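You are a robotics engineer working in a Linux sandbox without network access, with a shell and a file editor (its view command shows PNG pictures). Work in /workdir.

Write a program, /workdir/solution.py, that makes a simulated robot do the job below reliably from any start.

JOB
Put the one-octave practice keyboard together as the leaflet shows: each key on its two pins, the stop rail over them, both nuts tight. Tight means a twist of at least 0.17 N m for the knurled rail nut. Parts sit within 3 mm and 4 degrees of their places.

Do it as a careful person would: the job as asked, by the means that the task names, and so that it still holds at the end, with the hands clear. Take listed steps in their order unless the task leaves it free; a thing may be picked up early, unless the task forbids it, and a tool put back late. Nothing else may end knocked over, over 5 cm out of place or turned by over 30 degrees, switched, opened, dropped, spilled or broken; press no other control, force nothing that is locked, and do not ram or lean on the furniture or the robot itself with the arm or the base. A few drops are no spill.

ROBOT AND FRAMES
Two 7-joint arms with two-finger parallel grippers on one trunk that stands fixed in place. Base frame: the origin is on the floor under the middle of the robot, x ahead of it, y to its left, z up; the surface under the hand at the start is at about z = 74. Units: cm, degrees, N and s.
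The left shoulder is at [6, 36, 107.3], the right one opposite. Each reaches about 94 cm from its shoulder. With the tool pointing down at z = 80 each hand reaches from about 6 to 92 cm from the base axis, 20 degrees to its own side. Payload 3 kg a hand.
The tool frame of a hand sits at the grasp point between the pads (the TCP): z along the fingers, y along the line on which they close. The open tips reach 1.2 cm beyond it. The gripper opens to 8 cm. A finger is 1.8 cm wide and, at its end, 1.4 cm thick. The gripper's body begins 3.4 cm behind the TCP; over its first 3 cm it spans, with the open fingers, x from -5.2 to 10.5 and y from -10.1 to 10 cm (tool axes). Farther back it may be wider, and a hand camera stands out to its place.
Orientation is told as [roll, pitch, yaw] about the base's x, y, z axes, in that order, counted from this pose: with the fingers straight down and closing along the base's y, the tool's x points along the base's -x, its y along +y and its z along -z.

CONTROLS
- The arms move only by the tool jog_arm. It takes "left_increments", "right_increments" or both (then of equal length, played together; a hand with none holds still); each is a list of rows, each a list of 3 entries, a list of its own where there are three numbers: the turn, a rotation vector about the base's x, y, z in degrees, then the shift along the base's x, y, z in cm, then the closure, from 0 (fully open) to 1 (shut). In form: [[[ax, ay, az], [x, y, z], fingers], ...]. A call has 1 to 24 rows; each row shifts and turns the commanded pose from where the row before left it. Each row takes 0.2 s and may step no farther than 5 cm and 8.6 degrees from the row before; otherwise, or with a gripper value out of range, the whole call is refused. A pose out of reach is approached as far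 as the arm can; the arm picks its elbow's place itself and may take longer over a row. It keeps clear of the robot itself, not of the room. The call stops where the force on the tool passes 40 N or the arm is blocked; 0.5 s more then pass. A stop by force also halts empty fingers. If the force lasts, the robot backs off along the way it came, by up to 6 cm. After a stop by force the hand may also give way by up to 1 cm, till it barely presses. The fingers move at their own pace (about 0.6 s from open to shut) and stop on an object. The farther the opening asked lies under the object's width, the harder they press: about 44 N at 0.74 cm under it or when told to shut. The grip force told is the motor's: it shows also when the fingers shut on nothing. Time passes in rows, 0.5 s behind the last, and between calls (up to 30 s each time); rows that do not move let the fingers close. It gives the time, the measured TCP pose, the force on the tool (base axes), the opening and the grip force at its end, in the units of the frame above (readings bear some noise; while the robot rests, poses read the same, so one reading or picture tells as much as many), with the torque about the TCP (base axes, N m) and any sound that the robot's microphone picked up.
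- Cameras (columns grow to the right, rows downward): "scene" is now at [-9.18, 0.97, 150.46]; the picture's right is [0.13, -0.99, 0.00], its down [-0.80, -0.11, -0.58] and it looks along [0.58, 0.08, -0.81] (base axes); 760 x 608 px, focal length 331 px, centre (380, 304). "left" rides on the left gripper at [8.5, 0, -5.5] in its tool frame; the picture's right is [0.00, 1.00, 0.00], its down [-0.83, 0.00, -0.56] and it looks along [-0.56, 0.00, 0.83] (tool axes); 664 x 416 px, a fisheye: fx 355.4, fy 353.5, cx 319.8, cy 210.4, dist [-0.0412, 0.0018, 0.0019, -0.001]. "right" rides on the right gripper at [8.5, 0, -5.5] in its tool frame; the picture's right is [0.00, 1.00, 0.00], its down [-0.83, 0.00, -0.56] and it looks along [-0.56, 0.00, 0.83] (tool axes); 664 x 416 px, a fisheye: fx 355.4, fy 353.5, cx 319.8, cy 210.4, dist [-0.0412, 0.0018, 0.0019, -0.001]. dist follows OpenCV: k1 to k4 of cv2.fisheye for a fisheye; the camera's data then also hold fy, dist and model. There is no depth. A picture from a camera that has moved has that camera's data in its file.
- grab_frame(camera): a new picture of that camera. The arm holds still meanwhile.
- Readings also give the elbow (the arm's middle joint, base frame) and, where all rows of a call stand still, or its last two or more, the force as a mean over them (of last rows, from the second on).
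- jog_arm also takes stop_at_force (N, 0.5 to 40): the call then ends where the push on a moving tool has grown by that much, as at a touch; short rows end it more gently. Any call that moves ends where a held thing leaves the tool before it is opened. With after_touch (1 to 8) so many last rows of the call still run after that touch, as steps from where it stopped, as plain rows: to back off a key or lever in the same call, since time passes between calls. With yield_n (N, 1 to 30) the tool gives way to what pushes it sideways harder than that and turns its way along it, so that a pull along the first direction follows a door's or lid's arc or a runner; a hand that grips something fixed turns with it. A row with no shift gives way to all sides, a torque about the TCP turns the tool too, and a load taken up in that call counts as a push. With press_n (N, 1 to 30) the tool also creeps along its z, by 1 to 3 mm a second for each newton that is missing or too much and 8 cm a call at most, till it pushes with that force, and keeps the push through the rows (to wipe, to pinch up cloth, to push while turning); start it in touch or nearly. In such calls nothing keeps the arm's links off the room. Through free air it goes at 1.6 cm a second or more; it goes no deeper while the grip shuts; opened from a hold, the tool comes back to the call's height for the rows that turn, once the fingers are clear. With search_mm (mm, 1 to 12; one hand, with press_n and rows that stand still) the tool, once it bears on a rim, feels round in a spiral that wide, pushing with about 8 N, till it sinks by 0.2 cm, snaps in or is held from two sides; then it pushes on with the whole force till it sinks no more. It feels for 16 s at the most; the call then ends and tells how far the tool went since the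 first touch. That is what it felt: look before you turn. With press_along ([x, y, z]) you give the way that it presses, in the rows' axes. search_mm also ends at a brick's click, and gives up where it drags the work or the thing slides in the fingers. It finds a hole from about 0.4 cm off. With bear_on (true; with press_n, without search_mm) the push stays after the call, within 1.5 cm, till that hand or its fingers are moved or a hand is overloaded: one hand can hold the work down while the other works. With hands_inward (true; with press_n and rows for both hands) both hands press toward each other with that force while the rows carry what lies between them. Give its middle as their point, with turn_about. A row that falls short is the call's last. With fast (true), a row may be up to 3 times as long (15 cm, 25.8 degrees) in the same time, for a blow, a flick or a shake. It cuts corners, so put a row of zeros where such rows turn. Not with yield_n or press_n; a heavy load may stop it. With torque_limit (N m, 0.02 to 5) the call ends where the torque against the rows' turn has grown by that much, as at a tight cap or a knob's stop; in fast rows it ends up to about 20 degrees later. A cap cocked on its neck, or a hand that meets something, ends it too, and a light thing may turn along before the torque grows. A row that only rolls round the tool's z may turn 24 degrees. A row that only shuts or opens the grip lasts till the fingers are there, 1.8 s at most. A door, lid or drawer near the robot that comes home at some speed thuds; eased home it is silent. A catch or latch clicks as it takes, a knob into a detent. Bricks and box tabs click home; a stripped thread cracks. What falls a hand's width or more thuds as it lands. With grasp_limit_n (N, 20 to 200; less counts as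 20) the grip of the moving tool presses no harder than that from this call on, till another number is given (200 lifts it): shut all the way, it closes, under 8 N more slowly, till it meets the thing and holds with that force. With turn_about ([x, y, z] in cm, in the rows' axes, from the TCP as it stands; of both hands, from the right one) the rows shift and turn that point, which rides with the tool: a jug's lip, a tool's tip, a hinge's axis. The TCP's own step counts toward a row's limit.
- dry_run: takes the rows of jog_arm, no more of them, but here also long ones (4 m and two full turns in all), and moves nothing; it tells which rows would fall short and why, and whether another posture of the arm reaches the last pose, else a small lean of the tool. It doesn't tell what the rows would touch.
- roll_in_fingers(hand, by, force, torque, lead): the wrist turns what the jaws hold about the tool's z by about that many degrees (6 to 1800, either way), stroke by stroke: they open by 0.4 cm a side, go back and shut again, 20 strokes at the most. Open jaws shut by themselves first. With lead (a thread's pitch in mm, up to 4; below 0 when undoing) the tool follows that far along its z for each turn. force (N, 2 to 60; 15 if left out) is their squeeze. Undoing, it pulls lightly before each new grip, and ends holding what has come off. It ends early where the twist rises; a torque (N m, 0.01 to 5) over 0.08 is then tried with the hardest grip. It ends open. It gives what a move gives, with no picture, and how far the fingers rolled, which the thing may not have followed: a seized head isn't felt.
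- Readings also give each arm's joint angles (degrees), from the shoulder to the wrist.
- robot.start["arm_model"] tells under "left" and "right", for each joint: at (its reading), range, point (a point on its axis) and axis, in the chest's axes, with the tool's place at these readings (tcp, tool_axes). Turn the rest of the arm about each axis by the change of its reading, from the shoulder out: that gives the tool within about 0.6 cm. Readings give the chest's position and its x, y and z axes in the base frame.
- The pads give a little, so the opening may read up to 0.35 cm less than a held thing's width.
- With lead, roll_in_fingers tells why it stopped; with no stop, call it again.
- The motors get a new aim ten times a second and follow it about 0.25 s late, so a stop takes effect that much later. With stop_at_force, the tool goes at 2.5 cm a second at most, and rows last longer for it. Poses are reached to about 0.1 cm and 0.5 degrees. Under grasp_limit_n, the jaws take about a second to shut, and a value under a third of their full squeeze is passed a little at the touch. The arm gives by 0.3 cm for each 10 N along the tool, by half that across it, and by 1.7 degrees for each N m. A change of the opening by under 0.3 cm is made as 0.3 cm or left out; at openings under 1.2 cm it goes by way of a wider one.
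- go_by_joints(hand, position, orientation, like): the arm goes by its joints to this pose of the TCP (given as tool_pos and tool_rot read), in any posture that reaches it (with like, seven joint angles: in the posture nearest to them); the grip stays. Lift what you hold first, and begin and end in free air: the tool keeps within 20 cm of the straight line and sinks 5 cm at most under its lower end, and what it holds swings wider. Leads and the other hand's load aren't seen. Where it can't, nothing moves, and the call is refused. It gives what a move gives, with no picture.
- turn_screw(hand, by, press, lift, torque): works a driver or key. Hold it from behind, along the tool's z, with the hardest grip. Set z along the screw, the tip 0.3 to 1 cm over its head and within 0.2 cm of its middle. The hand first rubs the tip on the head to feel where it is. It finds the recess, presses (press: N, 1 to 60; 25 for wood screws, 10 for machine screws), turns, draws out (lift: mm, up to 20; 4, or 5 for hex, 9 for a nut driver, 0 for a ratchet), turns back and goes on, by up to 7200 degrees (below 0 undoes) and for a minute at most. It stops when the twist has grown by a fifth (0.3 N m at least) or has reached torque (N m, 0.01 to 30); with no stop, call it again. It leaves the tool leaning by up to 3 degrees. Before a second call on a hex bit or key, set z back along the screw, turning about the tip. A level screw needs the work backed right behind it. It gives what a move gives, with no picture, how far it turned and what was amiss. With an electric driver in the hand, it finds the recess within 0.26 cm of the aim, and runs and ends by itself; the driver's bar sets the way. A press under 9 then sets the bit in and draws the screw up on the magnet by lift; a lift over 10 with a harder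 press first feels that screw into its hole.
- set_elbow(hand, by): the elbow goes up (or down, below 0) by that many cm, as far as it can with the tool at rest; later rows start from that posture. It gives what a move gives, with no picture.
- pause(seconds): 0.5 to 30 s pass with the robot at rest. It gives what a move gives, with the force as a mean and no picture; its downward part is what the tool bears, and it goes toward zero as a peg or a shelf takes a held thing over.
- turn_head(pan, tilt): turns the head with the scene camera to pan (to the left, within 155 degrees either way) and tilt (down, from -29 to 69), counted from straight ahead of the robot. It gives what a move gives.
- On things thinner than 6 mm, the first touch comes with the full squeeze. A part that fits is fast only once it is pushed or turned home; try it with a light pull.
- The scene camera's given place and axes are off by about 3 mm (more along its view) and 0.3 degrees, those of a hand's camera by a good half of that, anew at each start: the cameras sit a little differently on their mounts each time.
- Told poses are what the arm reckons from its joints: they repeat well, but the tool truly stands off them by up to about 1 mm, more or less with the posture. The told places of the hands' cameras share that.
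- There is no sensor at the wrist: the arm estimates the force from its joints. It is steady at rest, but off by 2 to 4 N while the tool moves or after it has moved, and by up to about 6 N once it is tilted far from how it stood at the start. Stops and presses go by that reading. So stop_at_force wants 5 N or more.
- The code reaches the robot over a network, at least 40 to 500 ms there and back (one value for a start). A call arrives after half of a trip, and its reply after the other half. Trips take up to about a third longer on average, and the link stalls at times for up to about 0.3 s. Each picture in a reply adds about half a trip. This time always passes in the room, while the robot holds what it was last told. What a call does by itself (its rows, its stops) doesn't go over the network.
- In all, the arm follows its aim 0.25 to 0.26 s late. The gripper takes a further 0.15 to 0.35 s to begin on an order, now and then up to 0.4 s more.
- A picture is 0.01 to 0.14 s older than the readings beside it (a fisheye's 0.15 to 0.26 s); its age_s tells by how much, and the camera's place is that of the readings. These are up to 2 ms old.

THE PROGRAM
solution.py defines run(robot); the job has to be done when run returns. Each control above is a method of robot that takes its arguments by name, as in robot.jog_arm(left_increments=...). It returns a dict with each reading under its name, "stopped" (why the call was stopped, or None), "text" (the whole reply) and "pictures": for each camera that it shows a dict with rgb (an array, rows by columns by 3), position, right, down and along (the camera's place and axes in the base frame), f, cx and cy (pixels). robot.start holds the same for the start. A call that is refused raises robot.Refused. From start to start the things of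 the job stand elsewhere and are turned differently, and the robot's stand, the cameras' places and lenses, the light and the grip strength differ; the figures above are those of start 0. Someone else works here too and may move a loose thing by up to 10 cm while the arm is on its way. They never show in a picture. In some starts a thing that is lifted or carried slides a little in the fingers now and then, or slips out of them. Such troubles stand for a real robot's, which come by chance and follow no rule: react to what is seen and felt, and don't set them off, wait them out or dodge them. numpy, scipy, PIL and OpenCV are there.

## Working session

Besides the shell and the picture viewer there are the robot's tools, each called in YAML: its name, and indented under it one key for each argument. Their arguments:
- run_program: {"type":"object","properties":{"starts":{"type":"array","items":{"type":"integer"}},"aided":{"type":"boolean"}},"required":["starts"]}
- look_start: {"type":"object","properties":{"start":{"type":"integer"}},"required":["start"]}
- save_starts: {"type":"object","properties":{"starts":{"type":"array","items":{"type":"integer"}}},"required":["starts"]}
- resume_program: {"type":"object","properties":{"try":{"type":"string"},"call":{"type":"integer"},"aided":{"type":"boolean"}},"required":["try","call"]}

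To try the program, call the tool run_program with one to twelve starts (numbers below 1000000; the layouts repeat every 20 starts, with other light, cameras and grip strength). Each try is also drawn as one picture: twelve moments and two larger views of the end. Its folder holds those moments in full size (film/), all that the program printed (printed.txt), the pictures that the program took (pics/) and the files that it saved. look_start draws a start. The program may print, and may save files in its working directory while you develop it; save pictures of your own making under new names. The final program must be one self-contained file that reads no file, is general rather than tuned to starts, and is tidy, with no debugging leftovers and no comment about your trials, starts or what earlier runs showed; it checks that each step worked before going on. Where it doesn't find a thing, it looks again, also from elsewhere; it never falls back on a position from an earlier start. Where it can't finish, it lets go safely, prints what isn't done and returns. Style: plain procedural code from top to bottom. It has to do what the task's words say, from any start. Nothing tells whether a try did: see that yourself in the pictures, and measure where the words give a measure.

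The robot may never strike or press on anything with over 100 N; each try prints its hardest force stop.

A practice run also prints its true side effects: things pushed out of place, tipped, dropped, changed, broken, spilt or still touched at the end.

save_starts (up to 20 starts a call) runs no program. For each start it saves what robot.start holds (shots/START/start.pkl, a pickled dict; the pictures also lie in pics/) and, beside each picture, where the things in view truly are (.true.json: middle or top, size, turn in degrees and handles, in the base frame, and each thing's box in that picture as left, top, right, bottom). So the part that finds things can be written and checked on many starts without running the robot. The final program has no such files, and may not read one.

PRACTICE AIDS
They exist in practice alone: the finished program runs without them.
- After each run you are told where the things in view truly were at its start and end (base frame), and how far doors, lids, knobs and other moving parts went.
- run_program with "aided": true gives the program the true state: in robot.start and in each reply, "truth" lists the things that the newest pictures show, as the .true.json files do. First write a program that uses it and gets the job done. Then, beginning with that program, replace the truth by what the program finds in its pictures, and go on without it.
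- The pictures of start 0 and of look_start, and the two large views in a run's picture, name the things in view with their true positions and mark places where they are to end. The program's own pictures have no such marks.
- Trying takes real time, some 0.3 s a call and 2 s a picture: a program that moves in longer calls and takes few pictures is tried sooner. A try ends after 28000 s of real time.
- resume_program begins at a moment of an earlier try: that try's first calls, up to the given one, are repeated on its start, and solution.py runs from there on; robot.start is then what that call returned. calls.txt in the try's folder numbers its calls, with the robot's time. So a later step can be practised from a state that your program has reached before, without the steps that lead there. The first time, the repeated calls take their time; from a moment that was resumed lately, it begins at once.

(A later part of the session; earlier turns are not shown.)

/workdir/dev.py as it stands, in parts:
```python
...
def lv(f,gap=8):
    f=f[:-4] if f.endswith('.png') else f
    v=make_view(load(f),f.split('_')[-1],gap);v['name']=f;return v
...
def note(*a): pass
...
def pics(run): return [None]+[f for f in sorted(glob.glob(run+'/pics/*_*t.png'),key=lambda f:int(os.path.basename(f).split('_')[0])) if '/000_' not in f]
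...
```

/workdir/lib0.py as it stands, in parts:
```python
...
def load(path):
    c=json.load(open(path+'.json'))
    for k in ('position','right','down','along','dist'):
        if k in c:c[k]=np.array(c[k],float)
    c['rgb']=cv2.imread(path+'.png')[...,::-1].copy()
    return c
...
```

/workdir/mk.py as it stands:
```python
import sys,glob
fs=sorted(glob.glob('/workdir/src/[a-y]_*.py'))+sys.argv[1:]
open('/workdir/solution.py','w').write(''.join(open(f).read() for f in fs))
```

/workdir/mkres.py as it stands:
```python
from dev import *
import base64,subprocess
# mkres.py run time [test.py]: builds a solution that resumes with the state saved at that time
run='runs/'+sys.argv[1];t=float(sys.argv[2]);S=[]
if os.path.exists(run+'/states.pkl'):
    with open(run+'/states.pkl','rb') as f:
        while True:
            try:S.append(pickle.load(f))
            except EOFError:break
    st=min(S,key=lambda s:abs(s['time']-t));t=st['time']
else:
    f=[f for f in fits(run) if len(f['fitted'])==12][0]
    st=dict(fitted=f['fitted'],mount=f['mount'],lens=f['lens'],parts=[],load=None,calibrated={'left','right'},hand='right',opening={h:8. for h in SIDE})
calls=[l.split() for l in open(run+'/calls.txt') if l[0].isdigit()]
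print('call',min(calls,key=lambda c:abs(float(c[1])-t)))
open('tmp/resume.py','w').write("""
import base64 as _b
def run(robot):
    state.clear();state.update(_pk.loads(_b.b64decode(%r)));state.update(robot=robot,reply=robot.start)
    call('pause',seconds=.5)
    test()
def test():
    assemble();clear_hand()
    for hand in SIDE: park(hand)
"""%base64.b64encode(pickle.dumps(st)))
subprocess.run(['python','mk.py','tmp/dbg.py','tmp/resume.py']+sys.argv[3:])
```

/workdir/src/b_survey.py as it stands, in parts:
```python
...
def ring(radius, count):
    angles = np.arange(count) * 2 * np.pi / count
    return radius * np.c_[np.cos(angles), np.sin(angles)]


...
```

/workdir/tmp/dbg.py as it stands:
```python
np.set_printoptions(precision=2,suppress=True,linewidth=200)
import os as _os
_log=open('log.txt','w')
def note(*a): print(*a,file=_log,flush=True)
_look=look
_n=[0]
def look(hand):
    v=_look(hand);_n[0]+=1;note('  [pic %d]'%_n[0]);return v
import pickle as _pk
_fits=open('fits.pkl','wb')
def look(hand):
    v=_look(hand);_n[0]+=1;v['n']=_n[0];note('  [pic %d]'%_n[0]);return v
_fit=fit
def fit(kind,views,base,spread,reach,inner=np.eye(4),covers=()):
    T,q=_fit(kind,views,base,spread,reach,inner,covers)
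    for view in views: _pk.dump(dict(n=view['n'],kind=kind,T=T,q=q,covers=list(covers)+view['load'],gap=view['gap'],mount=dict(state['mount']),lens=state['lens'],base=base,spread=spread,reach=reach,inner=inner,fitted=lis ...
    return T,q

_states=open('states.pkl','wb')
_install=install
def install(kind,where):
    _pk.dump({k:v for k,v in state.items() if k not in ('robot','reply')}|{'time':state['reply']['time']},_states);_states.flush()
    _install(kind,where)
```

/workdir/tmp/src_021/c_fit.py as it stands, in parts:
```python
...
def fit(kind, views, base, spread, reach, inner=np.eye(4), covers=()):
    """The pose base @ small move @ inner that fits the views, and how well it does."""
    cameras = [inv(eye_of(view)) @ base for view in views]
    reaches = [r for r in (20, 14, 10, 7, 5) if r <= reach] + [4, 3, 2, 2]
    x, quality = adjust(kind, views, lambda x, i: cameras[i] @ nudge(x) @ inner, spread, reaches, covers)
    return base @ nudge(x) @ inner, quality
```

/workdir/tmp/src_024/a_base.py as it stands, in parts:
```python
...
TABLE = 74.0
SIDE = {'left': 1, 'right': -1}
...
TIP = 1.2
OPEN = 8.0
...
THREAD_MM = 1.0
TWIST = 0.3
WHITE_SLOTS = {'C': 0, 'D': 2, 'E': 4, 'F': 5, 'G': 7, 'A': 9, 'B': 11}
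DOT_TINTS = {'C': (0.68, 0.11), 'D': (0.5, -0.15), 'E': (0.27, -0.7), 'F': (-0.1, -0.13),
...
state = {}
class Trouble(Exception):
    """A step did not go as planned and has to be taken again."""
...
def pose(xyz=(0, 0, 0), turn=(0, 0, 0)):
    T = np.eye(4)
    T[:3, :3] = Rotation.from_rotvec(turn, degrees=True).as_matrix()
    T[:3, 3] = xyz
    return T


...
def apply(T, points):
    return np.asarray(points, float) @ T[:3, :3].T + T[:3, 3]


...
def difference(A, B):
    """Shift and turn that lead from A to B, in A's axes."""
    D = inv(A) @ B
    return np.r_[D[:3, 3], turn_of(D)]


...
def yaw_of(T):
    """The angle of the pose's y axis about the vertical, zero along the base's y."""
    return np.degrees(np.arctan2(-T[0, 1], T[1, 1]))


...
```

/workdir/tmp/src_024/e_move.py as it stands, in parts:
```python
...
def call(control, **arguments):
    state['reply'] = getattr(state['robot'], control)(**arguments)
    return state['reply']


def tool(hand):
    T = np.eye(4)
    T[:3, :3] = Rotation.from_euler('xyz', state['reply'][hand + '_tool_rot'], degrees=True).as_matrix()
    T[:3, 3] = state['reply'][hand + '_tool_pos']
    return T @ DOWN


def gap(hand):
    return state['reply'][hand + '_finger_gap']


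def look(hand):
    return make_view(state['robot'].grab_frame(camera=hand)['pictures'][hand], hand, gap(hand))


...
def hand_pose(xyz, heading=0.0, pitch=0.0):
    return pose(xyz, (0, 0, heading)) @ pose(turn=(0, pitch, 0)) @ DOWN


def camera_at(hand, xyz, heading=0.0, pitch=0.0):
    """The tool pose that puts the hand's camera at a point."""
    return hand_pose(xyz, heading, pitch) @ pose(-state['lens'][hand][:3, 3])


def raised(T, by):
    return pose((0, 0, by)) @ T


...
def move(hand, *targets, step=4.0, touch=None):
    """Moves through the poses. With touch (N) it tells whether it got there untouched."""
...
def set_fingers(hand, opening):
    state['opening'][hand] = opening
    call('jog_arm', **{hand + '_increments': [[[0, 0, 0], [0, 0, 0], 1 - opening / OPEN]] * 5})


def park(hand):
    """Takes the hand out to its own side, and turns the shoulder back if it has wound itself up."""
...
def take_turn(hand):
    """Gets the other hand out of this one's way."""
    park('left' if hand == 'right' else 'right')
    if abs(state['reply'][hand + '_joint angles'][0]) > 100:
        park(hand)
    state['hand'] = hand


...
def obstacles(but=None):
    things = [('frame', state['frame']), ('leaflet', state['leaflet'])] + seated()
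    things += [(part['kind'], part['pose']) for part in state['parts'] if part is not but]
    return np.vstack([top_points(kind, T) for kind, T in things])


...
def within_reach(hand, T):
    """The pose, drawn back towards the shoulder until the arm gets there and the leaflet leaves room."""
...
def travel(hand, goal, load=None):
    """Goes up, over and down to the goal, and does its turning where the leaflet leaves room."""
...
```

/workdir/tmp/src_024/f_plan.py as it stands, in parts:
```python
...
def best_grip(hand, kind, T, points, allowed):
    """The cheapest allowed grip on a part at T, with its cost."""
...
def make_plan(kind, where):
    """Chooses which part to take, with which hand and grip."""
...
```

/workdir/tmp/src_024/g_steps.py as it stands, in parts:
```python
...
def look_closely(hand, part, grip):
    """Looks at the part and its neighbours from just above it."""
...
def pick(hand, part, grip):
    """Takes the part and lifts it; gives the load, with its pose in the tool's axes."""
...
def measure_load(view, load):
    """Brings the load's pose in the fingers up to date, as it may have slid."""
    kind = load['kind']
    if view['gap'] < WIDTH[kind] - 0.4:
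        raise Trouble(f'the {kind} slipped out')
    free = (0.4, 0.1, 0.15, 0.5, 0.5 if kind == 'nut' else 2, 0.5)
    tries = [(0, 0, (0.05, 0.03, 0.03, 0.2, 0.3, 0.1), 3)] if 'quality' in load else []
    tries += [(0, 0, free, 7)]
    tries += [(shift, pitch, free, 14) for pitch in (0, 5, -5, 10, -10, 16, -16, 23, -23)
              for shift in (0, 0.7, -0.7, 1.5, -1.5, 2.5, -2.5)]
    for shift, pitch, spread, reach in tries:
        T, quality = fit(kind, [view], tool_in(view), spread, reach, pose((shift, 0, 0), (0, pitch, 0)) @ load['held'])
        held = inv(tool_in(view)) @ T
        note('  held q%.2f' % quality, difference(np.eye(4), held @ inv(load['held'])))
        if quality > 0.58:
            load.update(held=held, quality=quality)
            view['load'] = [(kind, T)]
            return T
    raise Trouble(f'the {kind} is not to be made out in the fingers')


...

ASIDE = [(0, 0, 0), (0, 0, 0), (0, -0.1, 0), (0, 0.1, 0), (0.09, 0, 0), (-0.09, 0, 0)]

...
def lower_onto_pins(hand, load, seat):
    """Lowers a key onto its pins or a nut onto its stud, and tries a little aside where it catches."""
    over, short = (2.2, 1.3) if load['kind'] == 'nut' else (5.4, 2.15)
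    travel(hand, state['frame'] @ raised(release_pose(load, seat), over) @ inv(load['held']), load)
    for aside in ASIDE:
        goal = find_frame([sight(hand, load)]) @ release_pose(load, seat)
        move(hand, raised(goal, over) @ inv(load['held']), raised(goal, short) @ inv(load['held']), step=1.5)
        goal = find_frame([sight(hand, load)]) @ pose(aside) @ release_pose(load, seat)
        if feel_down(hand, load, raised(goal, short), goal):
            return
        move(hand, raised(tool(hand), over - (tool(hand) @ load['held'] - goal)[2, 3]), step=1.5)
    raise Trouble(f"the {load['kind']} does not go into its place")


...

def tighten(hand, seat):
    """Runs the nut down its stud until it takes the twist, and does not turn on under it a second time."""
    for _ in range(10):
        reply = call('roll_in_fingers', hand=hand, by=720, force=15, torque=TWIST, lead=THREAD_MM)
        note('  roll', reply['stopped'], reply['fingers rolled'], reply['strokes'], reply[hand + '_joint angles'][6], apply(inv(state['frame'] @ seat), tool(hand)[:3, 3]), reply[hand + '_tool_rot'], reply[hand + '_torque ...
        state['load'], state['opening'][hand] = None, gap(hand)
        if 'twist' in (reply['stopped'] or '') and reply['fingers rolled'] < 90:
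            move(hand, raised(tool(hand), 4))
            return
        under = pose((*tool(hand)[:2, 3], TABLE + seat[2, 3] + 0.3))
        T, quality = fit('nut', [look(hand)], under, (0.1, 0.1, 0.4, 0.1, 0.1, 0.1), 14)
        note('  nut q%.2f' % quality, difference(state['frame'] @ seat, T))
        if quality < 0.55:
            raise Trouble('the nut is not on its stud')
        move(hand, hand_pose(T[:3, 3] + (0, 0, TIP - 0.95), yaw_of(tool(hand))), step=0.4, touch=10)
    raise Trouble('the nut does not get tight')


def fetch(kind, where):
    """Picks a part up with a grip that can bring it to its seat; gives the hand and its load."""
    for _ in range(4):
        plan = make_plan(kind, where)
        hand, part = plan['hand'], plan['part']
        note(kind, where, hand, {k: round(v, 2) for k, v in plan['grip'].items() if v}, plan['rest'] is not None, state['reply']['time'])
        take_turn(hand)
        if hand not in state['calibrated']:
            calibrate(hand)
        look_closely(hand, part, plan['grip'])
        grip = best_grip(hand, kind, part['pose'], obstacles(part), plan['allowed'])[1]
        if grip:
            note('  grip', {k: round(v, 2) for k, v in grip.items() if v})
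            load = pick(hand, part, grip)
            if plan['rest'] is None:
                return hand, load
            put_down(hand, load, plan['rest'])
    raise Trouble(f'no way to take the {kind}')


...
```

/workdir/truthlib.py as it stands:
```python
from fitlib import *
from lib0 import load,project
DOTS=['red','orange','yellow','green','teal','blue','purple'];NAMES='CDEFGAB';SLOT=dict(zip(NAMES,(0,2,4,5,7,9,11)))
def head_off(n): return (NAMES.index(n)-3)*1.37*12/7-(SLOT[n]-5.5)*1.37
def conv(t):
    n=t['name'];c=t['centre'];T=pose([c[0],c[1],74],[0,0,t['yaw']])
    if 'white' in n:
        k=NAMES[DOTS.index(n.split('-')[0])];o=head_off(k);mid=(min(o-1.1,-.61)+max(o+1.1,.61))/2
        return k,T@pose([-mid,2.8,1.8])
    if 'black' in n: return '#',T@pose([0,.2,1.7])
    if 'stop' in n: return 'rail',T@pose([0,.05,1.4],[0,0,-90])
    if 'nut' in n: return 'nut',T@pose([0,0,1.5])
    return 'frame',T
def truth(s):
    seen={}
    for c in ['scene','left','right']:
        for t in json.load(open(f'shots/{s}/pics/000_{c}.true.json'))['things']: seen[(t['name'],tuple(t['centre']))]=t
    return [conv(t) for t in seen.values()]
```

```bash
cd /workdir; for s in 26 28 29 32 33 34; do echo == $s; awk '/^nut -1/{f=1} f' runs/022_start$s/log.txt | grep -E "^nut|  in |  roll|nut q|TROUBLE|  seat" | sed -e 's/the twist at the wrist rose to the torque asked for/TWIST/' | cut -c1-90 | awk '{printf "%s ;", $0} END{print ""}' | sed -e 's/  */ /g' | cut -c1-2300; done
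```

```text
== 26
nut -1 right {'spin': 30, 'depth': 0.95, 'opening': 3.6} False 568.3 ; close nut q1.00 [ 0.05 -0.07 0. 0. -0. 0. ] ; close nut q1.00 [-0.07 -0.01 -0.01 -0. 0. -0. ] ; in [0.05 0.04 0.81] [-0.3, -0.9, 1.0] ; in [0.05 0.07 0.82] [0.1, -0.7, 1.3] ; in [0.05 0.11 0.94] [-1.0, -1.6, 3.0] ; in [0.07 0.07 0.83] [-0.8, -1.6, 2.1] ; in [0.09 0.05 0.16] [-2.2, -2.9, 1.5] ; roll None 720.0 6 -35.3 [ 0.11 -0.04 0.69] [0.5, 0.2, 86.6] [0.35, -0.13, -0.04] 672.5 ; nut q0.62 [ 0.07 0.02 0.4 0. -0. -57.37] ; roll None 720.0 6 -32.7 [0.13 0.01 0.46] [-0.4, -1.0, 86.1] [0.17, -0.17, -0.08] 723.0 ; nut q0.62 [ 0.08 0.02 0.21 0. -0. -57.37] ; roll None 720.0 6 -32.4 [-0. -0.04 0.28] [0.7, 0.6, 86.0] [0.09, 0.07, 0.06] 773.9 ; nut q0.50 [ -0.04 0.03 0.09 0. -0. -57.37] ;TROUBLE the nut is not on its stud 773.9 ; seat q1.00 [0.01 0.01 0.04] ; roll TWIST 11.0 2 -21.4 [ 0.05 -0.01 0.35] [0.0, 0.0, 76.5] [0.17, 0.02, 0.09] 867.5 ; seat q1.00 [0.01 0.01 0.02] ;nut 1 left {'spin': 345, 'depth': 0.95, 'opening': 3.6} False 870.0 ; close nut q0.96 [ 0.02 -0.05 0. -0. -0. 0. ] ; close nut q0.96 [-0.03 0.05 -0. -0. 0. -0. ] ; in [-0.01 -0. 0.1 ] [0.1, 1.4, -0.1] ; roll None 720.0 6 -40.9 [ 0.07 -0.04 0.86] [-0.5, 0.7, -93.3] [0.08, 0.42, -0.09] 951.0 ; nut q1.00 [ 0.02 -0.06 0.43 -0. -0. 77.78] ; roll None 720.0 6 -42.6 [ 0.1 -0.05 0.45] [-0.4, -0.8, -93.3] [-0.15, 0.19, 0.06] 1001 ; nut q1.00 [ 0.04 -0.08 0.24 -0.01 -0. 77.78] ; roll TWIST 710.0 7 -40.6 [ 0.01 -0.1 0.34] [-0.3, 0.5, -91.7] [-0.04, 0.15, -0.08] 106 ; nut q0.88 [-0.01 -0.13 0.03 -0. 0. 77.78] ; roll TWIST 1.0 2 -42.2 [ 0.03 -0.1 0.23] [0.0, -0.3, -93.4] [0.2, 0.08, 0.19] 1072.8 ; seat q1.00 [-0.01 0.02 0.06] ;
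== 28
nut -1 right {'spin': 60, 'depth': 0.95, 'opening': 3.6} False 635.4 ; close nut q1.00 [ 0.03 -0.16 -0. -0. 0. -0. ] ; close nut q0.00 [-0. -0.01 -0. -0. 0. -0. ] ;TROUBLE the nut has been moved 649.7 ;nut -1 right {'spin': 60, 'depth': 0.95, 'opening': 3.6} False 681.5 ; close nut q1.00 [ 0.07 -0.04 -0. -0. 0. -0. ] ; close nut q1.00 [ 0.01 -0.01 -0. -0. 0. -0. ] ; in [ 0.01 -0.04 0.13] [2.1, 1.5, -0.4] ; roll None 720.0 6 -37.3 [0.03 0.04 0.83] [1.0, -0.6, 87.6] [-0.06, 0.05, -0.04] 761.7 ; nut q0.62 [ 0.03 0.03 0.45 0. -0. -28.62] ; roll None 720.0 6 -34.7 [0.05 0.07 0.46] [0.0, 0.9, 87.2] [0.04, 0.24, -0.07] 814.5 ; nut q0.67 [ 0.05 0.04 0.23 0. -0. -28.62] ; roll None 720.0 6 -33.7 [0.01 0.05 0.39] [0.0, -0.3, 86.2] [-0.15, 0.14, -0.13] 867.2 ; nut q0.58 [ 0.01 0.05 0.05 0. 0. -28.62] ; roll TWIST 335.0 7 -49.4 [0.05 0.07 0.18] [0.0, 0.0, 103.3] [-0.19, 0.05, 0.05] 923.4 ; nut q0.92 [ 0.05 0.06 0.06 0. 0. -28.62] ; roll the arm has no room for the strokes 174.0 10 119.8 [0.04 0.1 0.45] [0.0, -0.3, -10 ; nut q0.88 [ 0.08 0.1 0.09 -0. 0. -28.62] ; roll TWIST 609.0 8 -16.1 [-0.04 0.12 0.54] [0.2, -0.5, 53.6] [-0.17, 0.08, -0.02] 1054 ; nut q0.92 [ -0.07 0.12 0.04 0. -0. -28.62] ; roll TWIST 287.0 6 62.8 [0.01 0.07 0.34] [0.0, 0.1, -33.3] [-0.1, 0.16, 0.07] 1107.0 ; nut q0.96 [ -0.02 0.11 0.04 -0. 0. -28.62] ; roll TWIST 44.0 5 -57.5 [-0.02 0.17 0.27] [0.0, -0.2, 100.1] [-0.22, 0.24, -0.02] 1147 ; seat q1.00 [ 0. -0.02 0.05] ;nut 1 right {'spin': 45, 'pitch': -15, 'depth': 0.95, 'opening': 3.6, 'cost': 4.75} True 1 ; close nut q1.00 [ 0.13 -0.09 0. 0. -0. 0. ] ; close nut q1.00 [-0.06 -0.05 -0.01 -0. 0. -0. ] ;nut 1 right {'spin': 75, 'depth': 0.95, 'opening': 3.6} False 1195.8 ; close nut q1.00 [ 0.02 -0.04 0. -0. -0. 0. ] ; close nut q1.00 [-0. -0.03 -0.01 -0. 0.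 -0. ] ; in [ 0.01 -0.06 0.1 ] [4.1, -0.1, -2.8] ; roll None 720.0 5 85.3 [ 0.04 -0.06 1.17] [-0.7, -0.2, -60.8] [0.14, 0.08, -0.02] 1272. ; nut q1.00 [ 0. -0.03 0.44 -0. -0. 136.11] ; roll None 720.0 5 85.9 [ 0.03 -0.04 0.56] [-0.2, -0.7, -61.2] [0.01, 0.11, -0.03] 1325. ; nut q1.00 [ 0.04 -0.02 0.26 -0. -0. 136.11] ; roll None 720.0 5 85.4 [ 0.05 -0.07 0.43] [-0.1, 0.3, -61.3] [0.07, 0.03, -0.03] 1378.1 ; nut q0.92 [ 0.04 -0.05 0.03 -0. 0. 136.11] ; roll TWIST 179.0 3 31.8 [ 0.11 -0.06 0.33] [0.0,
== 29
nut -1 right {'spin': 30, 'depth': 0.95, 'opening': 3.6} False 526.3 ; close nut q1.00 [-0.24 0.09 0. 0. -0. 0. ] ; close nut q1.00 [-0.07 -0.02 -0. -0. 0. -0. ] ; in [0.05 0.01 0.79] [0.6, -0.4, -1.1] ; in [0.08 0.03 0.85] [0.5, -0.7, 2.8] ; in [ 0.15 -0.04 0.76] [1.8, -1.1, 1.2] ; in [-0.02 0.07 0.14] [1.1, -1.1, 1.3] ; roll None 720.0 5 115.9 [ 0.04 -0.09 0.76] [0.3, 0.5, -87.4] [0.09, -0.05, -0.04] 614.5 ; nut q1.00 [ 0.07 -0.02 0.43 -0. 0. -63.64] ; roll None 720.0 5 116.0 [ 0.04 -0.04 0.55] [-0.3, 0.4, -88.0] [0.2, 0.09, -0.07] 667.5 ; nut q1.00 [ 0.05 0.02 0.25 -0. 0. -63.64] ; roll TWIST 688.0 7 69.9 [0. 0.02 0.32] [0.0, 0.0, -37.8] [0.34, 0.1, -0.03] 738.7 ; nut q0.96 [ 0.01 0.09 0.02 -0. -0. -63.64] ; roll TWIST 2.0 2 71.6 [0.01 0.08 0.29] [0.0, -0.1, -39.4] [0.17, -0.19, -0.03] 752.1 ; seat q0.96 [-0.01 0. 0.08] ;nut 1 right {'spin': 45, 'depth': 0.95, 'opening': 3.6} False 757.7 ; close nut q1.00 [-0.29 0.21 0. 0. -0. 0. ] ; close nut q1.00 [-0.02 -0.01 0. 0. 0. -0. ] ; in [-0.01 -0.04 0.11] [-0.2, -2.7, 1.6] ; roll None 720.0 5 81.4 [0.1 0.09 0.76] [0.2, -0.1, -72.4] [0.21, 0.08, 0.01] 832.8 ; nut q1.00 [ 0.09 -0. 0.4 -0. -0.01 116.07] ; roll None 720.0 5 80.7 [0.11 0.02 0.39] [-0.2, 0.2, -72.4] [0.04, 0.02, -0.13] 884.7 ; nut q1.00 [ 0.1 -0.04 0.21 -0. -0.01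 116.07] ; roll None 720.0 5 81.9 [0.26 0.01 0.32] [-0.5, -0.5, -72.8] [0.2, 0.05, -0.02] 936.9 ; nut q0.88 [ 0.2 -0.06 -0.02 -0. -0.01 116.07] ; roll TWIST 2.0 2 89.6 [ 0.2 -0.05 0.28] [0.0, 0.2, -82.4] [0.08, 0.03, -0.07] 950.6 ; seat q0.92 [-0. 0.02 0.06] ;
== 32
nut -1 right {'spin': 60, 'depth': 0.95, 'opening': 3.6} False 652.4 ; close nut q1.00 [ 0.05 0.03 0. -0. 0. -0. ] ; close nut q1.00 [-0.03 -0.05 -0. 0. 0. 0. ] ; in [ 0.05 -0.05 0.09] [1.0, 0.3, -0.5] ; roll None 720.0 6 -42.3 [ 0.04 -0.02 0.66] [0.6, 0.1, 95.1] [-0.33, 0.11, -0.02] 737.7 ; nut q0.75 [ 0.04 -0.04 0.45 0. 0. -35.11] ; roll None 720.0 6 -38.3 [ 0.05 -0.05 0.31] [-0.3, 0.4, 94.3] [-0.06, 0.18, 0.02] 794.0 ; nut q0.71 [ 0.07 -0.05 0.27 0. -0. -35.11] ; roll None 720.0 6 -37.8 [ 0.09 -0.02 0.21] [-0.2, -0.4, 94.3] [-0.22, 0.39, -0.19] 849. ; nut q0.58 [ 0.07 -0.03 0.08 0. -0. -35.11] ; roll TWIST 247.0 5 28.3 [ 0.03 -0.01 0.38] [0.0, -0.1, 20.4] [-0.1, 0.19, 0.0] 890.4 ; nut q0.62 [ 0.02 0. 0.08 0. -0. -35.11] ; roll TWIST 1.0 2 30.0 [ 0.05 -0.01 0.36] [0.0, -0.1, 18.5] [-0.06, 0.2, -0.03] 905.7 ; seat q0.92 [-0. -0.01 0.09] ;nut 1 right {'spin': 30, 'pitch': -22, 'depth': 0.95, 'opening': 3.6, 'cost': 6.5} True 91 ; close nut q1.00 [ 0.06 0.06 0. 0. -0. 0. ] ; close nut q0.71 [-0.07 -0.05 -0.01 0. 0. -0. ] ;nut 1 right {'spin': 60, 'depth': 0.95, 'opening': 3.6} False 957.3 ; close nut q1.00 [ 0.07 -0.05 0. 0. -0. 0. ] ; close nut q1.00 [-0.03 0.01 -0. -0. 0. -0. ] ; in [-0.03 -0. 0.12] [1.2, 0.2, -0.3] ; roll None 720.0 5 94.2 [ 0.06 -0.03 0.77] [-0.3, -0.6, -70.9] [0.19, 0.18, -0.08] 1035. ; nut q1.00 [ -0.01 0. 0.44 -0. -0.01 129.85] ; roll None 720.0 5 94.3 [ 0.1 -0.01 0.44] [-0.2, -0.4, -71.4] [-0.16, 0.15, -0.06] 1088 ; nut q1.00 [ -0. 0.02 0.24 -0. -0.01 129.85] ; roll None 720.0 5 94.4 [0.07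 0.02 0.31] [0.0, -0.7, -71.4] [-0.23, 0.14, -0.08] 1142.2 ; nut q0.92 [ -0.01 0.01 0.05 -0. -0.01 129.85] ; roll TWIST 11.0 2 -38.3 [ 0.01 -0.04 0.27] [-0.2, -0.4, 78.1] [-0.12, 0.31, 0.07] 1167. ; seat q0.96 [-0.03 0. 0.07] ;
== 33
nut -1 right {'spin': 60, 'depth': 0.95, 'opening': 3.6} False 678.3 ; close nut q1.00 [-0.15 -0.16 -0. 0. -0. -0. ] ; close nut q1.00 [-0.02 0.05 0. 0. -0. 0. ] ; in [0.12 0.02 0.77] [0.5, 0.1, -0.3] ;TROUBLE the nut is not to be made out in the fingers 723.9 ;nut -1 right {'spin': 60, 'depth': 0.95, 'opening': 3.6} False 773.8 ; close nut q1.00 [-0.02 -0.13 0. 0. -0. 0. ] ; close nut q1.00 [-0.04 -0.01 -0. -0. -0. -0. ] ; in [0.07 0. 0.14] [0.5, -1.0, 0.9] ; roll None 720.0 6 -27.2 [ 0.04 -0.03 0.71] [-0.2, -0.8, 88.9] [-0.31, -0.04, -0.01] 862 ; nut q0.62 [ 0.05 -0. 0.47 -0. -0. -29.9 ] ; roll None 720.0 6 -27.1 [ 0.04 -0.07 0.39] [0.3, 0.7, 88.7] [-0.1, 0.0, 0.03] 915.5 ; nut q0.62 [ 0.04 -0.03 0.29 -0. -0. -29.9 ] ; roll None 720.0 6 -26.7 [ 0.06 -0.02 0.28] [-0.5, -0.4, 88.6] [-0.17, -0.3, -0.04] 968. ; nut q0.50 [ 0.05 0. 0.07 -0. -0. -29.9 ] ;TROUBLE the nut is not on its stud 968.8 ; seat q0.96 [-0.02 -0.02 0.03] ; roll TWIST 11.0 2 -10.4 [-0.01 -0.04 0.3 ] [-0.1, 0.1, 72.0] [-0.16, -0.11, 0.0] 1083.2 ; seat q0.96 [-0.03 -0.03 0.05] ;nut 1 right {'spin': 60, 'depth': 0.95, 'opening': 3.6} False 1086.4 ; close nut q1.00 [-0.01 -0.1 0. 0. 0. -0. ] ; close nut q1.00 [-0.04 -0.04 -0. -0. 0. -0. ] ; in [ 0.04 -0.01 0.1 ] [-0.4, -0.2, -0.3] ; roll None 720.0 5 94.4 [0.15 0.05 0.61] [0.4, -0.3, -60.6] [-0.13, -0.22, 0.05] 1167.2 ; nut q1.00 [ 0.07 0.04 0.42 0. -0. 120.61] ; roll None 720.0 5 94.4 [0.15 0.09 0.42] [0.5, 0.2, -61.3] [-0.11, 0.0, 0.05] 1219.0 ; nut q1.00 [ 0.08 0.04 0.18 0. -0.01 120.61] ; roll None 720.0 5 94.6 [0.16 0.15 0.13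] [-0.2, -0.1, -61.6] [0.02, -0.12, 0.07] 1271.0 ; nut q0.92 [ 0.08 0.07 -0.01 0. -0.01 120.61] ; roll TWIST 2.0 2 -56.6 [ 0.07 -0.01 0.24] [-0.1, -0.1, 110.1] [0.02, -0.25, 0.02] 1293. ; seat q0.96 [ 0.03 -0.04 0.08] ;
== 34
nut -1 right {'spin': 45, 'depth': 0.95, 'opening': 3.6} False 616.5 ; close nut q1.00 [ 0.07 -0.17 0. 0. -0. 0. ] ; close nut q0.92 [ 0.01 0.09 0.01 0. -0. 0. ] ;TROUBLE the nut is not to be made out in the fingers 636.3 ;nut -1 right {'spin': 45, 'depth': 0.95, 'opening': 3.6} False 674.9 ; close nut q1.00 [ 0.12 0.09 0.01 0. -0. 0. ] ; close nut q1.00 [-0.01 -0.03 0.01 0. -0. 0. ] ;TROUBLE the nut is not to be made out in the fingers 692.7 ;nut -1 right {'spin': 45, 'depth': 0.95, 'opening': 3.6} False 731.5 ; close nut q1.00 [ 0.06 -0.03 0.01 0. -0. 0. ] ; close nut q1.00 [ 0.02 -0.03 0.01 0. -0. 0. ] ;TROUBLE the nut is not to be made out in the fingers 748.3 ;nut -1 right {'spin': 45, 'depth': 0.95, 'opening': 3.6} False 786.9 ; close nut q1.00 [ 0.18 -0.04 0. 0. -0. 0. ] ; close nut q1.00 [-0.04 0.06 0. 0. -0. 0. ] ;TROUBLE the nut is not to be made out in the fingers 804.1 ;nut -1 right {'spin': 45, 'depth': 0.95, 'opening': 3.6} False 844.8 ; close nut q1.00 [ 0.15 0.04 0. 0. -0. 0. ] ; close nut q1.00 [-0.01 -0.01 0.01 0. -0. 0. ] ; in [ 0.01 -0.02 0.11] [-0.4, -1.2, -0.7] ; roll None 720.0 6 -24.2 [-0. 0.09 1.02] [0.9, 0.3, 91.7] [-0.03, 0.17, -0.1] 923.2 ; nut q0.75 [ 0.03 0.04 0.42 0. -0. -47.72] ; roll None 720.0 6 -23.7 [-0.02 0.1 0.66] [0.5, 0.0, 91.2] [0.21, 0.16, -0.08] 976.4 ; nut q0.71 [ 0. 0.03 0.25 0. 0. -47.72] ; roll None 720.0 6 -23.2 [-0.03 0.05 0.64] [0.3, 0.6, 90.7] [0.18, 0.2, -0.12] 1029.5 ; nut q0.62 [ 0.01 0.02 0.08 0. -0. -47.72] ; roll TWIST 2.0 2 -16.9 [-0.03 0.06 0.35] [-0.1, 0.0, 83.9] [0.08, 0.09, -0.15] 1043.3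 ; seat q1.00 [-0.04 0. 0.11] ;nut 1 right {'spin': 60, 'depth': 0.95, 'opening': 3.6} False 1045.6 ; close nut q1.00 [ 0.08 -0.01 0. 0. -0. 0. ] ; close nut q1.00 [-0.06 -0.01 0.01 0. -0. 0. ] ; in [-0.04 0.03 0.83] [-0.2, -1.4, -0.4] ; in [-0.05 0.04 0.84] [-0.2, -2.2, -0.8] ; in [-0. 0.06 0.12] [0.1, -1.9, 0.5] ; roll None 720.0 5 89.8 [ 0.03 -0.06 0.88] [-0.8, 0.1, -58.1] [0.08, 0.33, -0.06] 1129.2 ; nut q1.00 [ 0.03 -0.07 0.5 0. -0. 117.64] ; roll None 720.0 5 89.6 [ 0.03 -0.09 0.65] [-0.5, 0.2, -58.5] [0.05, 0.29, -0.1] 1181.9 ; nut q1.00 [ 0.03 -0.06 0.32 0. 0. 117.64] ; roll None 720.0 5 90.1 [ 0.04 -0.15 0.38] [-0.8, -0.1, -59.0] [0.1, 0.31, 0.02] 1234.5 ; nut q0.92 [ 0.06 -0.1 0.13 0. 0.01 117.64] ; roll TW
```

```bash
cd /workdir; python - <<'E'
p='src/g_steps.py';s=open(p).read()
s=s.replace("ASIDE = [(0, 0, 0), (0, 0, 0), (0, -0.1, 0), (0, 0.1, 0), (0.09, 0, 0), (-0.09, 0, 0)]",
"ASIDE = [(x, y, 0) for y, x in np.vstack([ring(0, 2), ring(0.09, 6)[[0, 3, 1, 4, 2, 5]], ring(0.17, 6)])]")
s=s.replace("over, short = (2.2, 1.3) if","over, short = (2.0, 1.2) if")
s=s.replace("""    tries += [(shift, pitch, free, 14) for pitch in (0, 5, -5, 10, -10, 16, -16, 23, -23)
              for shift in""","""    pitches = (0,) if kind == 'nut' else (0, 5, -5, 10, -10, 16, -16, 23, -23)
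    tries += [(shift, pitch, free, 14) for pitch in pitches for shift in""")
a=s.index("def tighten(");b=s.index("def fetch(")
s=s[:a]+'''def tighten(hand, seat):
    """Runs the nut down its stud until it bears on the rail and has taken the twist twice.

    Where the pads slip before that twist is reached, it asks for less, but always more than the job does.
    """
    twist, twisted, down = TWIST, 0, False
    for _ in range(12):
        reply = call('roll_in_fingers', hand=hand, by=360 if down else 720, force=15, torque=twist, lead=THREAD_MM)
        note('  roll', reply['stopped'], reply['fingers rolled'], reply['strokes'], reply[hand + '_joint angles'][6], apply(inv(state['frame'] @ seat), tool(hand)[:3, 3]), twist, reply['time'])
        state['load'], state['opening'][hand] = None, gap(hand)
        if 'twist' in (reply['stopped'] or ''):
            twisted += 1
        elif down and reply['fingers rolled'] > 300:
            twist = max(twist - 0.02, LEAST_TWIST)
        under = pose((*tool(hand)[:2, 3], TABLE + seat[2, 3] + 0.3))
        T, quality = fit('nut', [look(hand)], under, (0.1, 0.1, 0.4, 0.1, 0.1, 0.1), 14)
        note('  nut q%.2f' % quality, difference(state['frame'] @ seat, T))
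        if quality < 0.5:
            raise Trouble('the nut is not on its stud')
        down = T[2, 3] < TABLE + seat[2, 3] + 0.16
        if twisted >= (2 if down else 4):
            move(hand, raised(tool(hand), 4))
            return
        move(hand, hand_pose(T[:3, 3] + (0, 0, TIP - 0.95), yaw_of(tool(hand))), step=0.4, touch=10)
    raise Trouble('the nut does not get tight')


'''+s[b:]
open(p,'w').write(s)
p='src/a_base.py';s=open(p).read()
s=s.replace("TWIST = 0.3\n","TWIST, LEAST_TWIST = 0.3, 0.21\n")
open(p,'w').write(s)
E
cat > src/h_fallen.py <<'E'


# ---------------------------------------------------------------- finding a part that has fallen

def look_around(hand, centre):
    """Pictures of a place from above and from all round."""
    state['opening'][hand] = OPEN
    views = []
    for dx, dy in np.vstack([ring(11, 6), (0, 0)]):
        T = camera_at(hand, (centre[0] + dx, centre[1] + dy, TABLE + 29), 0, min(34, 31 + 1.2 * dx))
        travel(hand, within_reach(hand, T))
        views.append(look(hand))
    return views
E
grep -n "^[A-G] \|^black\|^rail\|^nut" runs/022_start29/log.txt | cut -c1-130; python - <<'E'
from dev import *
S=[]
with open('runs/022_start29/states.pkl','rb') as f:
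    while True:
        try:S.append(pickle.load(f))
        except EOFError:break
for s in S:
    if len(s['fitted'])==7:
        print(s['time'],s['frame'][:2,3],yaw_of(s['frame']),s['leaflet'][:2,3]);print([(p['kind'],p['pose'][:2,3].round(),round(yaw_of(p['pose']))) for p in s['parts']]);print(s['table'].reshape(-1,2))
E
```

```text
37:C 0 left {'along': 3.5, 'spin': 90, 'depth': 0.95, 'opening': 1.77, 'cost': 0.9} False 23.2
81:D 2 right {'along': 3.5, 'spin': 90, 'depth': 0.95, 'opening': 2.22} False 78.3
125:E 4 left {'along': 3.5, 'spin': 90, 'depth': 0.75, 'opening': 2.22, 'cost': 1.6} False 132.0
155:black 1 right {'along': 3.5, 'spin': 90, 'depth': 0.95, 'opening': 2.22} False 163.7
185:black 3 left {'along': 3.5, 'spin': 90, 'depth': 0.95, 'opening': 2.22} False 195.4
216:F 5 left {'along': 3.5, 'spin': 90, 'depth': 0.95, 'opening': 2.22} False 235.7
244:G 7 right {'along': 3.5, 'spin': 90, 'roll': -6, 'depth': 0.95, 'opening': 2.22, 'cost': 3.0} False 262.4
302:A 9 left {'along': 3.5, 'spin': 90, 'depth': 0.95, 'opening': 2.22} False 314.8
335:B 11 right {'along': 7.5, 'spin': 90, 'roll': 10, 'depth': 0.95, 'opening': 1.77, 'cost': 6.83} False 348.3
371:black 6 right {'along': 3.5, 'spin': 90, 'depth': 0.95, 'opening': 2.22} False 386.1
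403:black 8 left {'along': 3.5, 'spin': 90, 'depth': 0.95, 'opening': 2.22} False 415.6
433:black 10 right {'along': 7.5, 'spin': 90, 'depth': 0.75, 'opening': 2.22, 'cost': 3.2} False 448.7
464:rail 0 left {'along': -4, 'spin': 90, 'depth': 0.95, 'opening': 2.78} False 481.7
509:nut -1 right {'spin': 30, 'depth': 0.95, 'opening': 3.6} False 526.3
589:nut 1 right {'spin': 45, 'depth': 0.95, 'opening': 3.6} False 757.7
314.8 [48.62 -7.55] -86.29963038983514 [74.33 -3.  ]
[('B', array([ 47., -27.]), -88), ('A', array([48., 20.]), -92), ('black', array([ 48., -23.]), -91), ('black', array([ 49., -31.]), -91), ('black', array([47., 30.]), -90), ('rail', array([64., 25.]), 167), ('nut', array([ 61., -37.]), 0), ('nut', array([ 64., -47.]), 0)]
[[ 70.68 -35.93]
 [ 70.01 -14.93]
 [ 67.53  36.35]
 [ 64.45  41.29]
 [ 62.67  41.36]
 [ 58.51  41.52]
 [ 46.04  42.02]
 [ 45.44  42.05]
 [ 43.66  42.12]
 [ 31.7   34.74]
 [ 29.83  14.07]
 [ 29.39 -38.16]
 [ 37.25 -57.11]
 [ 37.73 -57.76]
 [ 37.97 -58.09]
 [ 65.08 -48.17]
 [ 70.65 -40.93]
 [ 70.67 -37.6 ]]
```

```bash
cd /workdir; cat > tmp/droplib.py <<'E'

_drops=open('drops.pkl','wb')
def drop(kind,where,xy,yaw,z,roll=0,pitch=0,near=None):
    keep=[]
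    if near is not None:
        best=min((p for p in state['parts'] if p['kind']==kind),key=lambda p:norm(p['pose'][:2,3]-near))
        for p in state['parts']:
            if p['kind']==kind and p is not best: p['kind']='white';keep.append(p)
    plan=make_plan(kind,where);hand,part=plan['hand'],plan['part']
    for p in keep: p['kind']=kind
    take_turn(hand);look_closely(hand,part,plan['grip'])
    grip=best_grip(hand,kind,part['pose'],obstacles(part),lambda g:True)[1]
    load=pick(hand,part,grip)
    T=pose((*xy,TABLE+z),(0,0,yaw))@pose(turn=(pitch,0,0))@pose(turn=(0,roll,0))
    travel(hand,raised(T,3)@inv(load['held']),load);move(hand,T@inv(load['held']))
    at=tool(hand)@load['held']
    set_fingers(hand,4);state['load']=None
    move(hand,raised(tool(hand),6))
    return hand,at
def record(hand,kind,at):
    V=look_around(hand,at[:3,3]-3*at[:3,1]*(kind not in('rail','nut')))
    _pk.dump(dict(kind=kind,at=at,ns=[v['n'] for v in V],state={k:v for k,v in state.items() if k not in ('robot','reply')}),_drops);_drops.flush()
E
cat > tmp/test.py <<'E'
def test():
    for kind,where,xy,yaw,z,roll,pitch,near in (('A',9,(50,47),-100,11,45,0,None),('black',6,(50,-5),-65,10,0,0,(47,30)),('rail',0,(48,24),-80,11,-45,0,None),
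          ('B',11,(50,-28),-55,8,10,0,None),('nut',1,(45,-50),-90,10,40,0,(61,-37))):
        try:
            hand,at=drop(kind,where,xy,yaw,z,roll,pitch,near);record(hand,kind,at)
        except Trouble as t: print(kind,t)
    for hand in SIDE: park(hand)
E
python mkres.py 022_start29 314.8 tmp/droplib.py tmp/test.py
```

```text
call ['221', '314.8', 's', 'jog_arm']
```

resume_program:
  try: "022_start29"
  call: 221
  aided: true

```text
start 29: the program ran to its end; ended at 493 s after 147 calls; force stops 0; side effects: none; picture: runs/024_start29/film.png
truly, at the start (base frame, cm): keyboard frame middle [48.7, -7.5, 78.0], turned -86.0 degrees; yellow-dotted white key middle [42.9, 13.5, 74.9], turned -87.0 degrees; black key middle [54.0, 40.9, 75.4], turned 88.0 degrees; blue-dotted white key middle [45.7, 19.7, 74.9], turned -92.0 degrees; red-dotted white key middle [45.9, 25.7, 74.9], turned -89.0 degrees; black key middle [47.1, 29.8, 75.4], turned -90.0 degrees; green-dotted white key middle [44.7, 33.9, 74.9], turned -88.0 degrees; black key middle [47.6, -22.9, 75.4], turned -90.0 degrees; purple-dotted white key middle [44.3, -27.1, 74.9], turned -88.0 degrees; black key middle [48.8, -31.0, 75.4], turned -91.0 degrees; orange-dotted white key middle [42.6, -37.7, 74.9], turned -93.0 degrees; black key middle [46.2, -51.5, 75.4], turned -54.0 degrees; teal-dotted white key middle [69.9, -28.0, 74.9], turned 0.0 degrees; key stop rail middle [64.0, 25.2, 74.7], turned -103.0 degrees; knurled rail nut middle [63.7, -46.9, 74.7], turned -133.0 degrees; knurled rail nut middle [60.9, -36.5, 74.7], turned 6.0 degrees
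truly, at the end (base frame, cm): keyboard frame middle [48.7, -7.5, 78.0], turned -86.0 degrees; yellow-dotted white key middle [48.9, -5.2, 78.2], turned -87.0 degrees; black key middle [51.5, -3.9, 78.7], turned -86.0 degrees; blue-dotted white key middle [47.7, 48.5, 74.9], turned -101.0 degrees; red-dotted white key middle [48.6, -0.5, 78.2], turned -86.0 degrees; black key middle [50.3, -6.0, 80.6], turned -69.0 degrees; green-dotted white key middle [49.1, -7.4, 78.2], turned -86.0 degrees; black key middle [47.6, -22.9, 75.4], turned -90.0 degrees; purple-dotted white key middle [46.8, -28.2, 76.7], turned 89.0 degrees; black key middle [48.8, -31.0, 75.4], turned -91.0 degrees; orange-dotted white key middle [48.8, -2.9, 78.2], turned -86.0 degrees; black key middle [51.4, -1.1, 78.7], turned -86.0 degrees; teal-dotted white key middle [49.2, -9.8, 78.2], turned -86.0 degrees; key stop rail middle [48.0, 23.5, 74.7], turned 9.0 degrees; knurled rail nut middle [63.7, -46.9, 74.7], turned -133.0 degrees; knurled rail nut middle [48.2, -48.1, 74.7], turned -24.0 degrees
```

```bash
cd /workdir; cat > dr.py <<'E'
from dev import *
def drops(run):
    out=[]
    with open('runs/'+run+'/drops.pkl','rb') as f:
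        while True:
            try: out.append(pickle.load(f))
            except EOFError: return out
def setup(run,d):
    state.update(d['state']);P=pics('runs/'+run);return [lv(P[n]) for n in d['ns']]
def bgr(v,g=.7): return (255*(v['rgb'][...,::-1]/255)**g).astype(np.uint8)
if __name__=='__main__':
    ims=[]
    for d in drops(sys.argv[1]):
        V=setup(sys.argv[1],d)
        ims.append(np.hstack([cv2.resize(bgr(V[i])[20:400,130:530],None,fx=1.1,fy=1.1) for i in (6,1,4)]))
    cv2.imwrite('tmp/m.png',np.vstack(ims[:int(sys.argv[2]) if len(sys.argv)>2 else 9]))
E
python dr.py 024_start29; cat runs/024_start29/printed.txt; ls runs/024_start29/pics | head -8
```

```text
262_left.json
262_left.png
265_left.json
265_left.png
270_left.json
270_left.png
277_left.json
277_left.png
```

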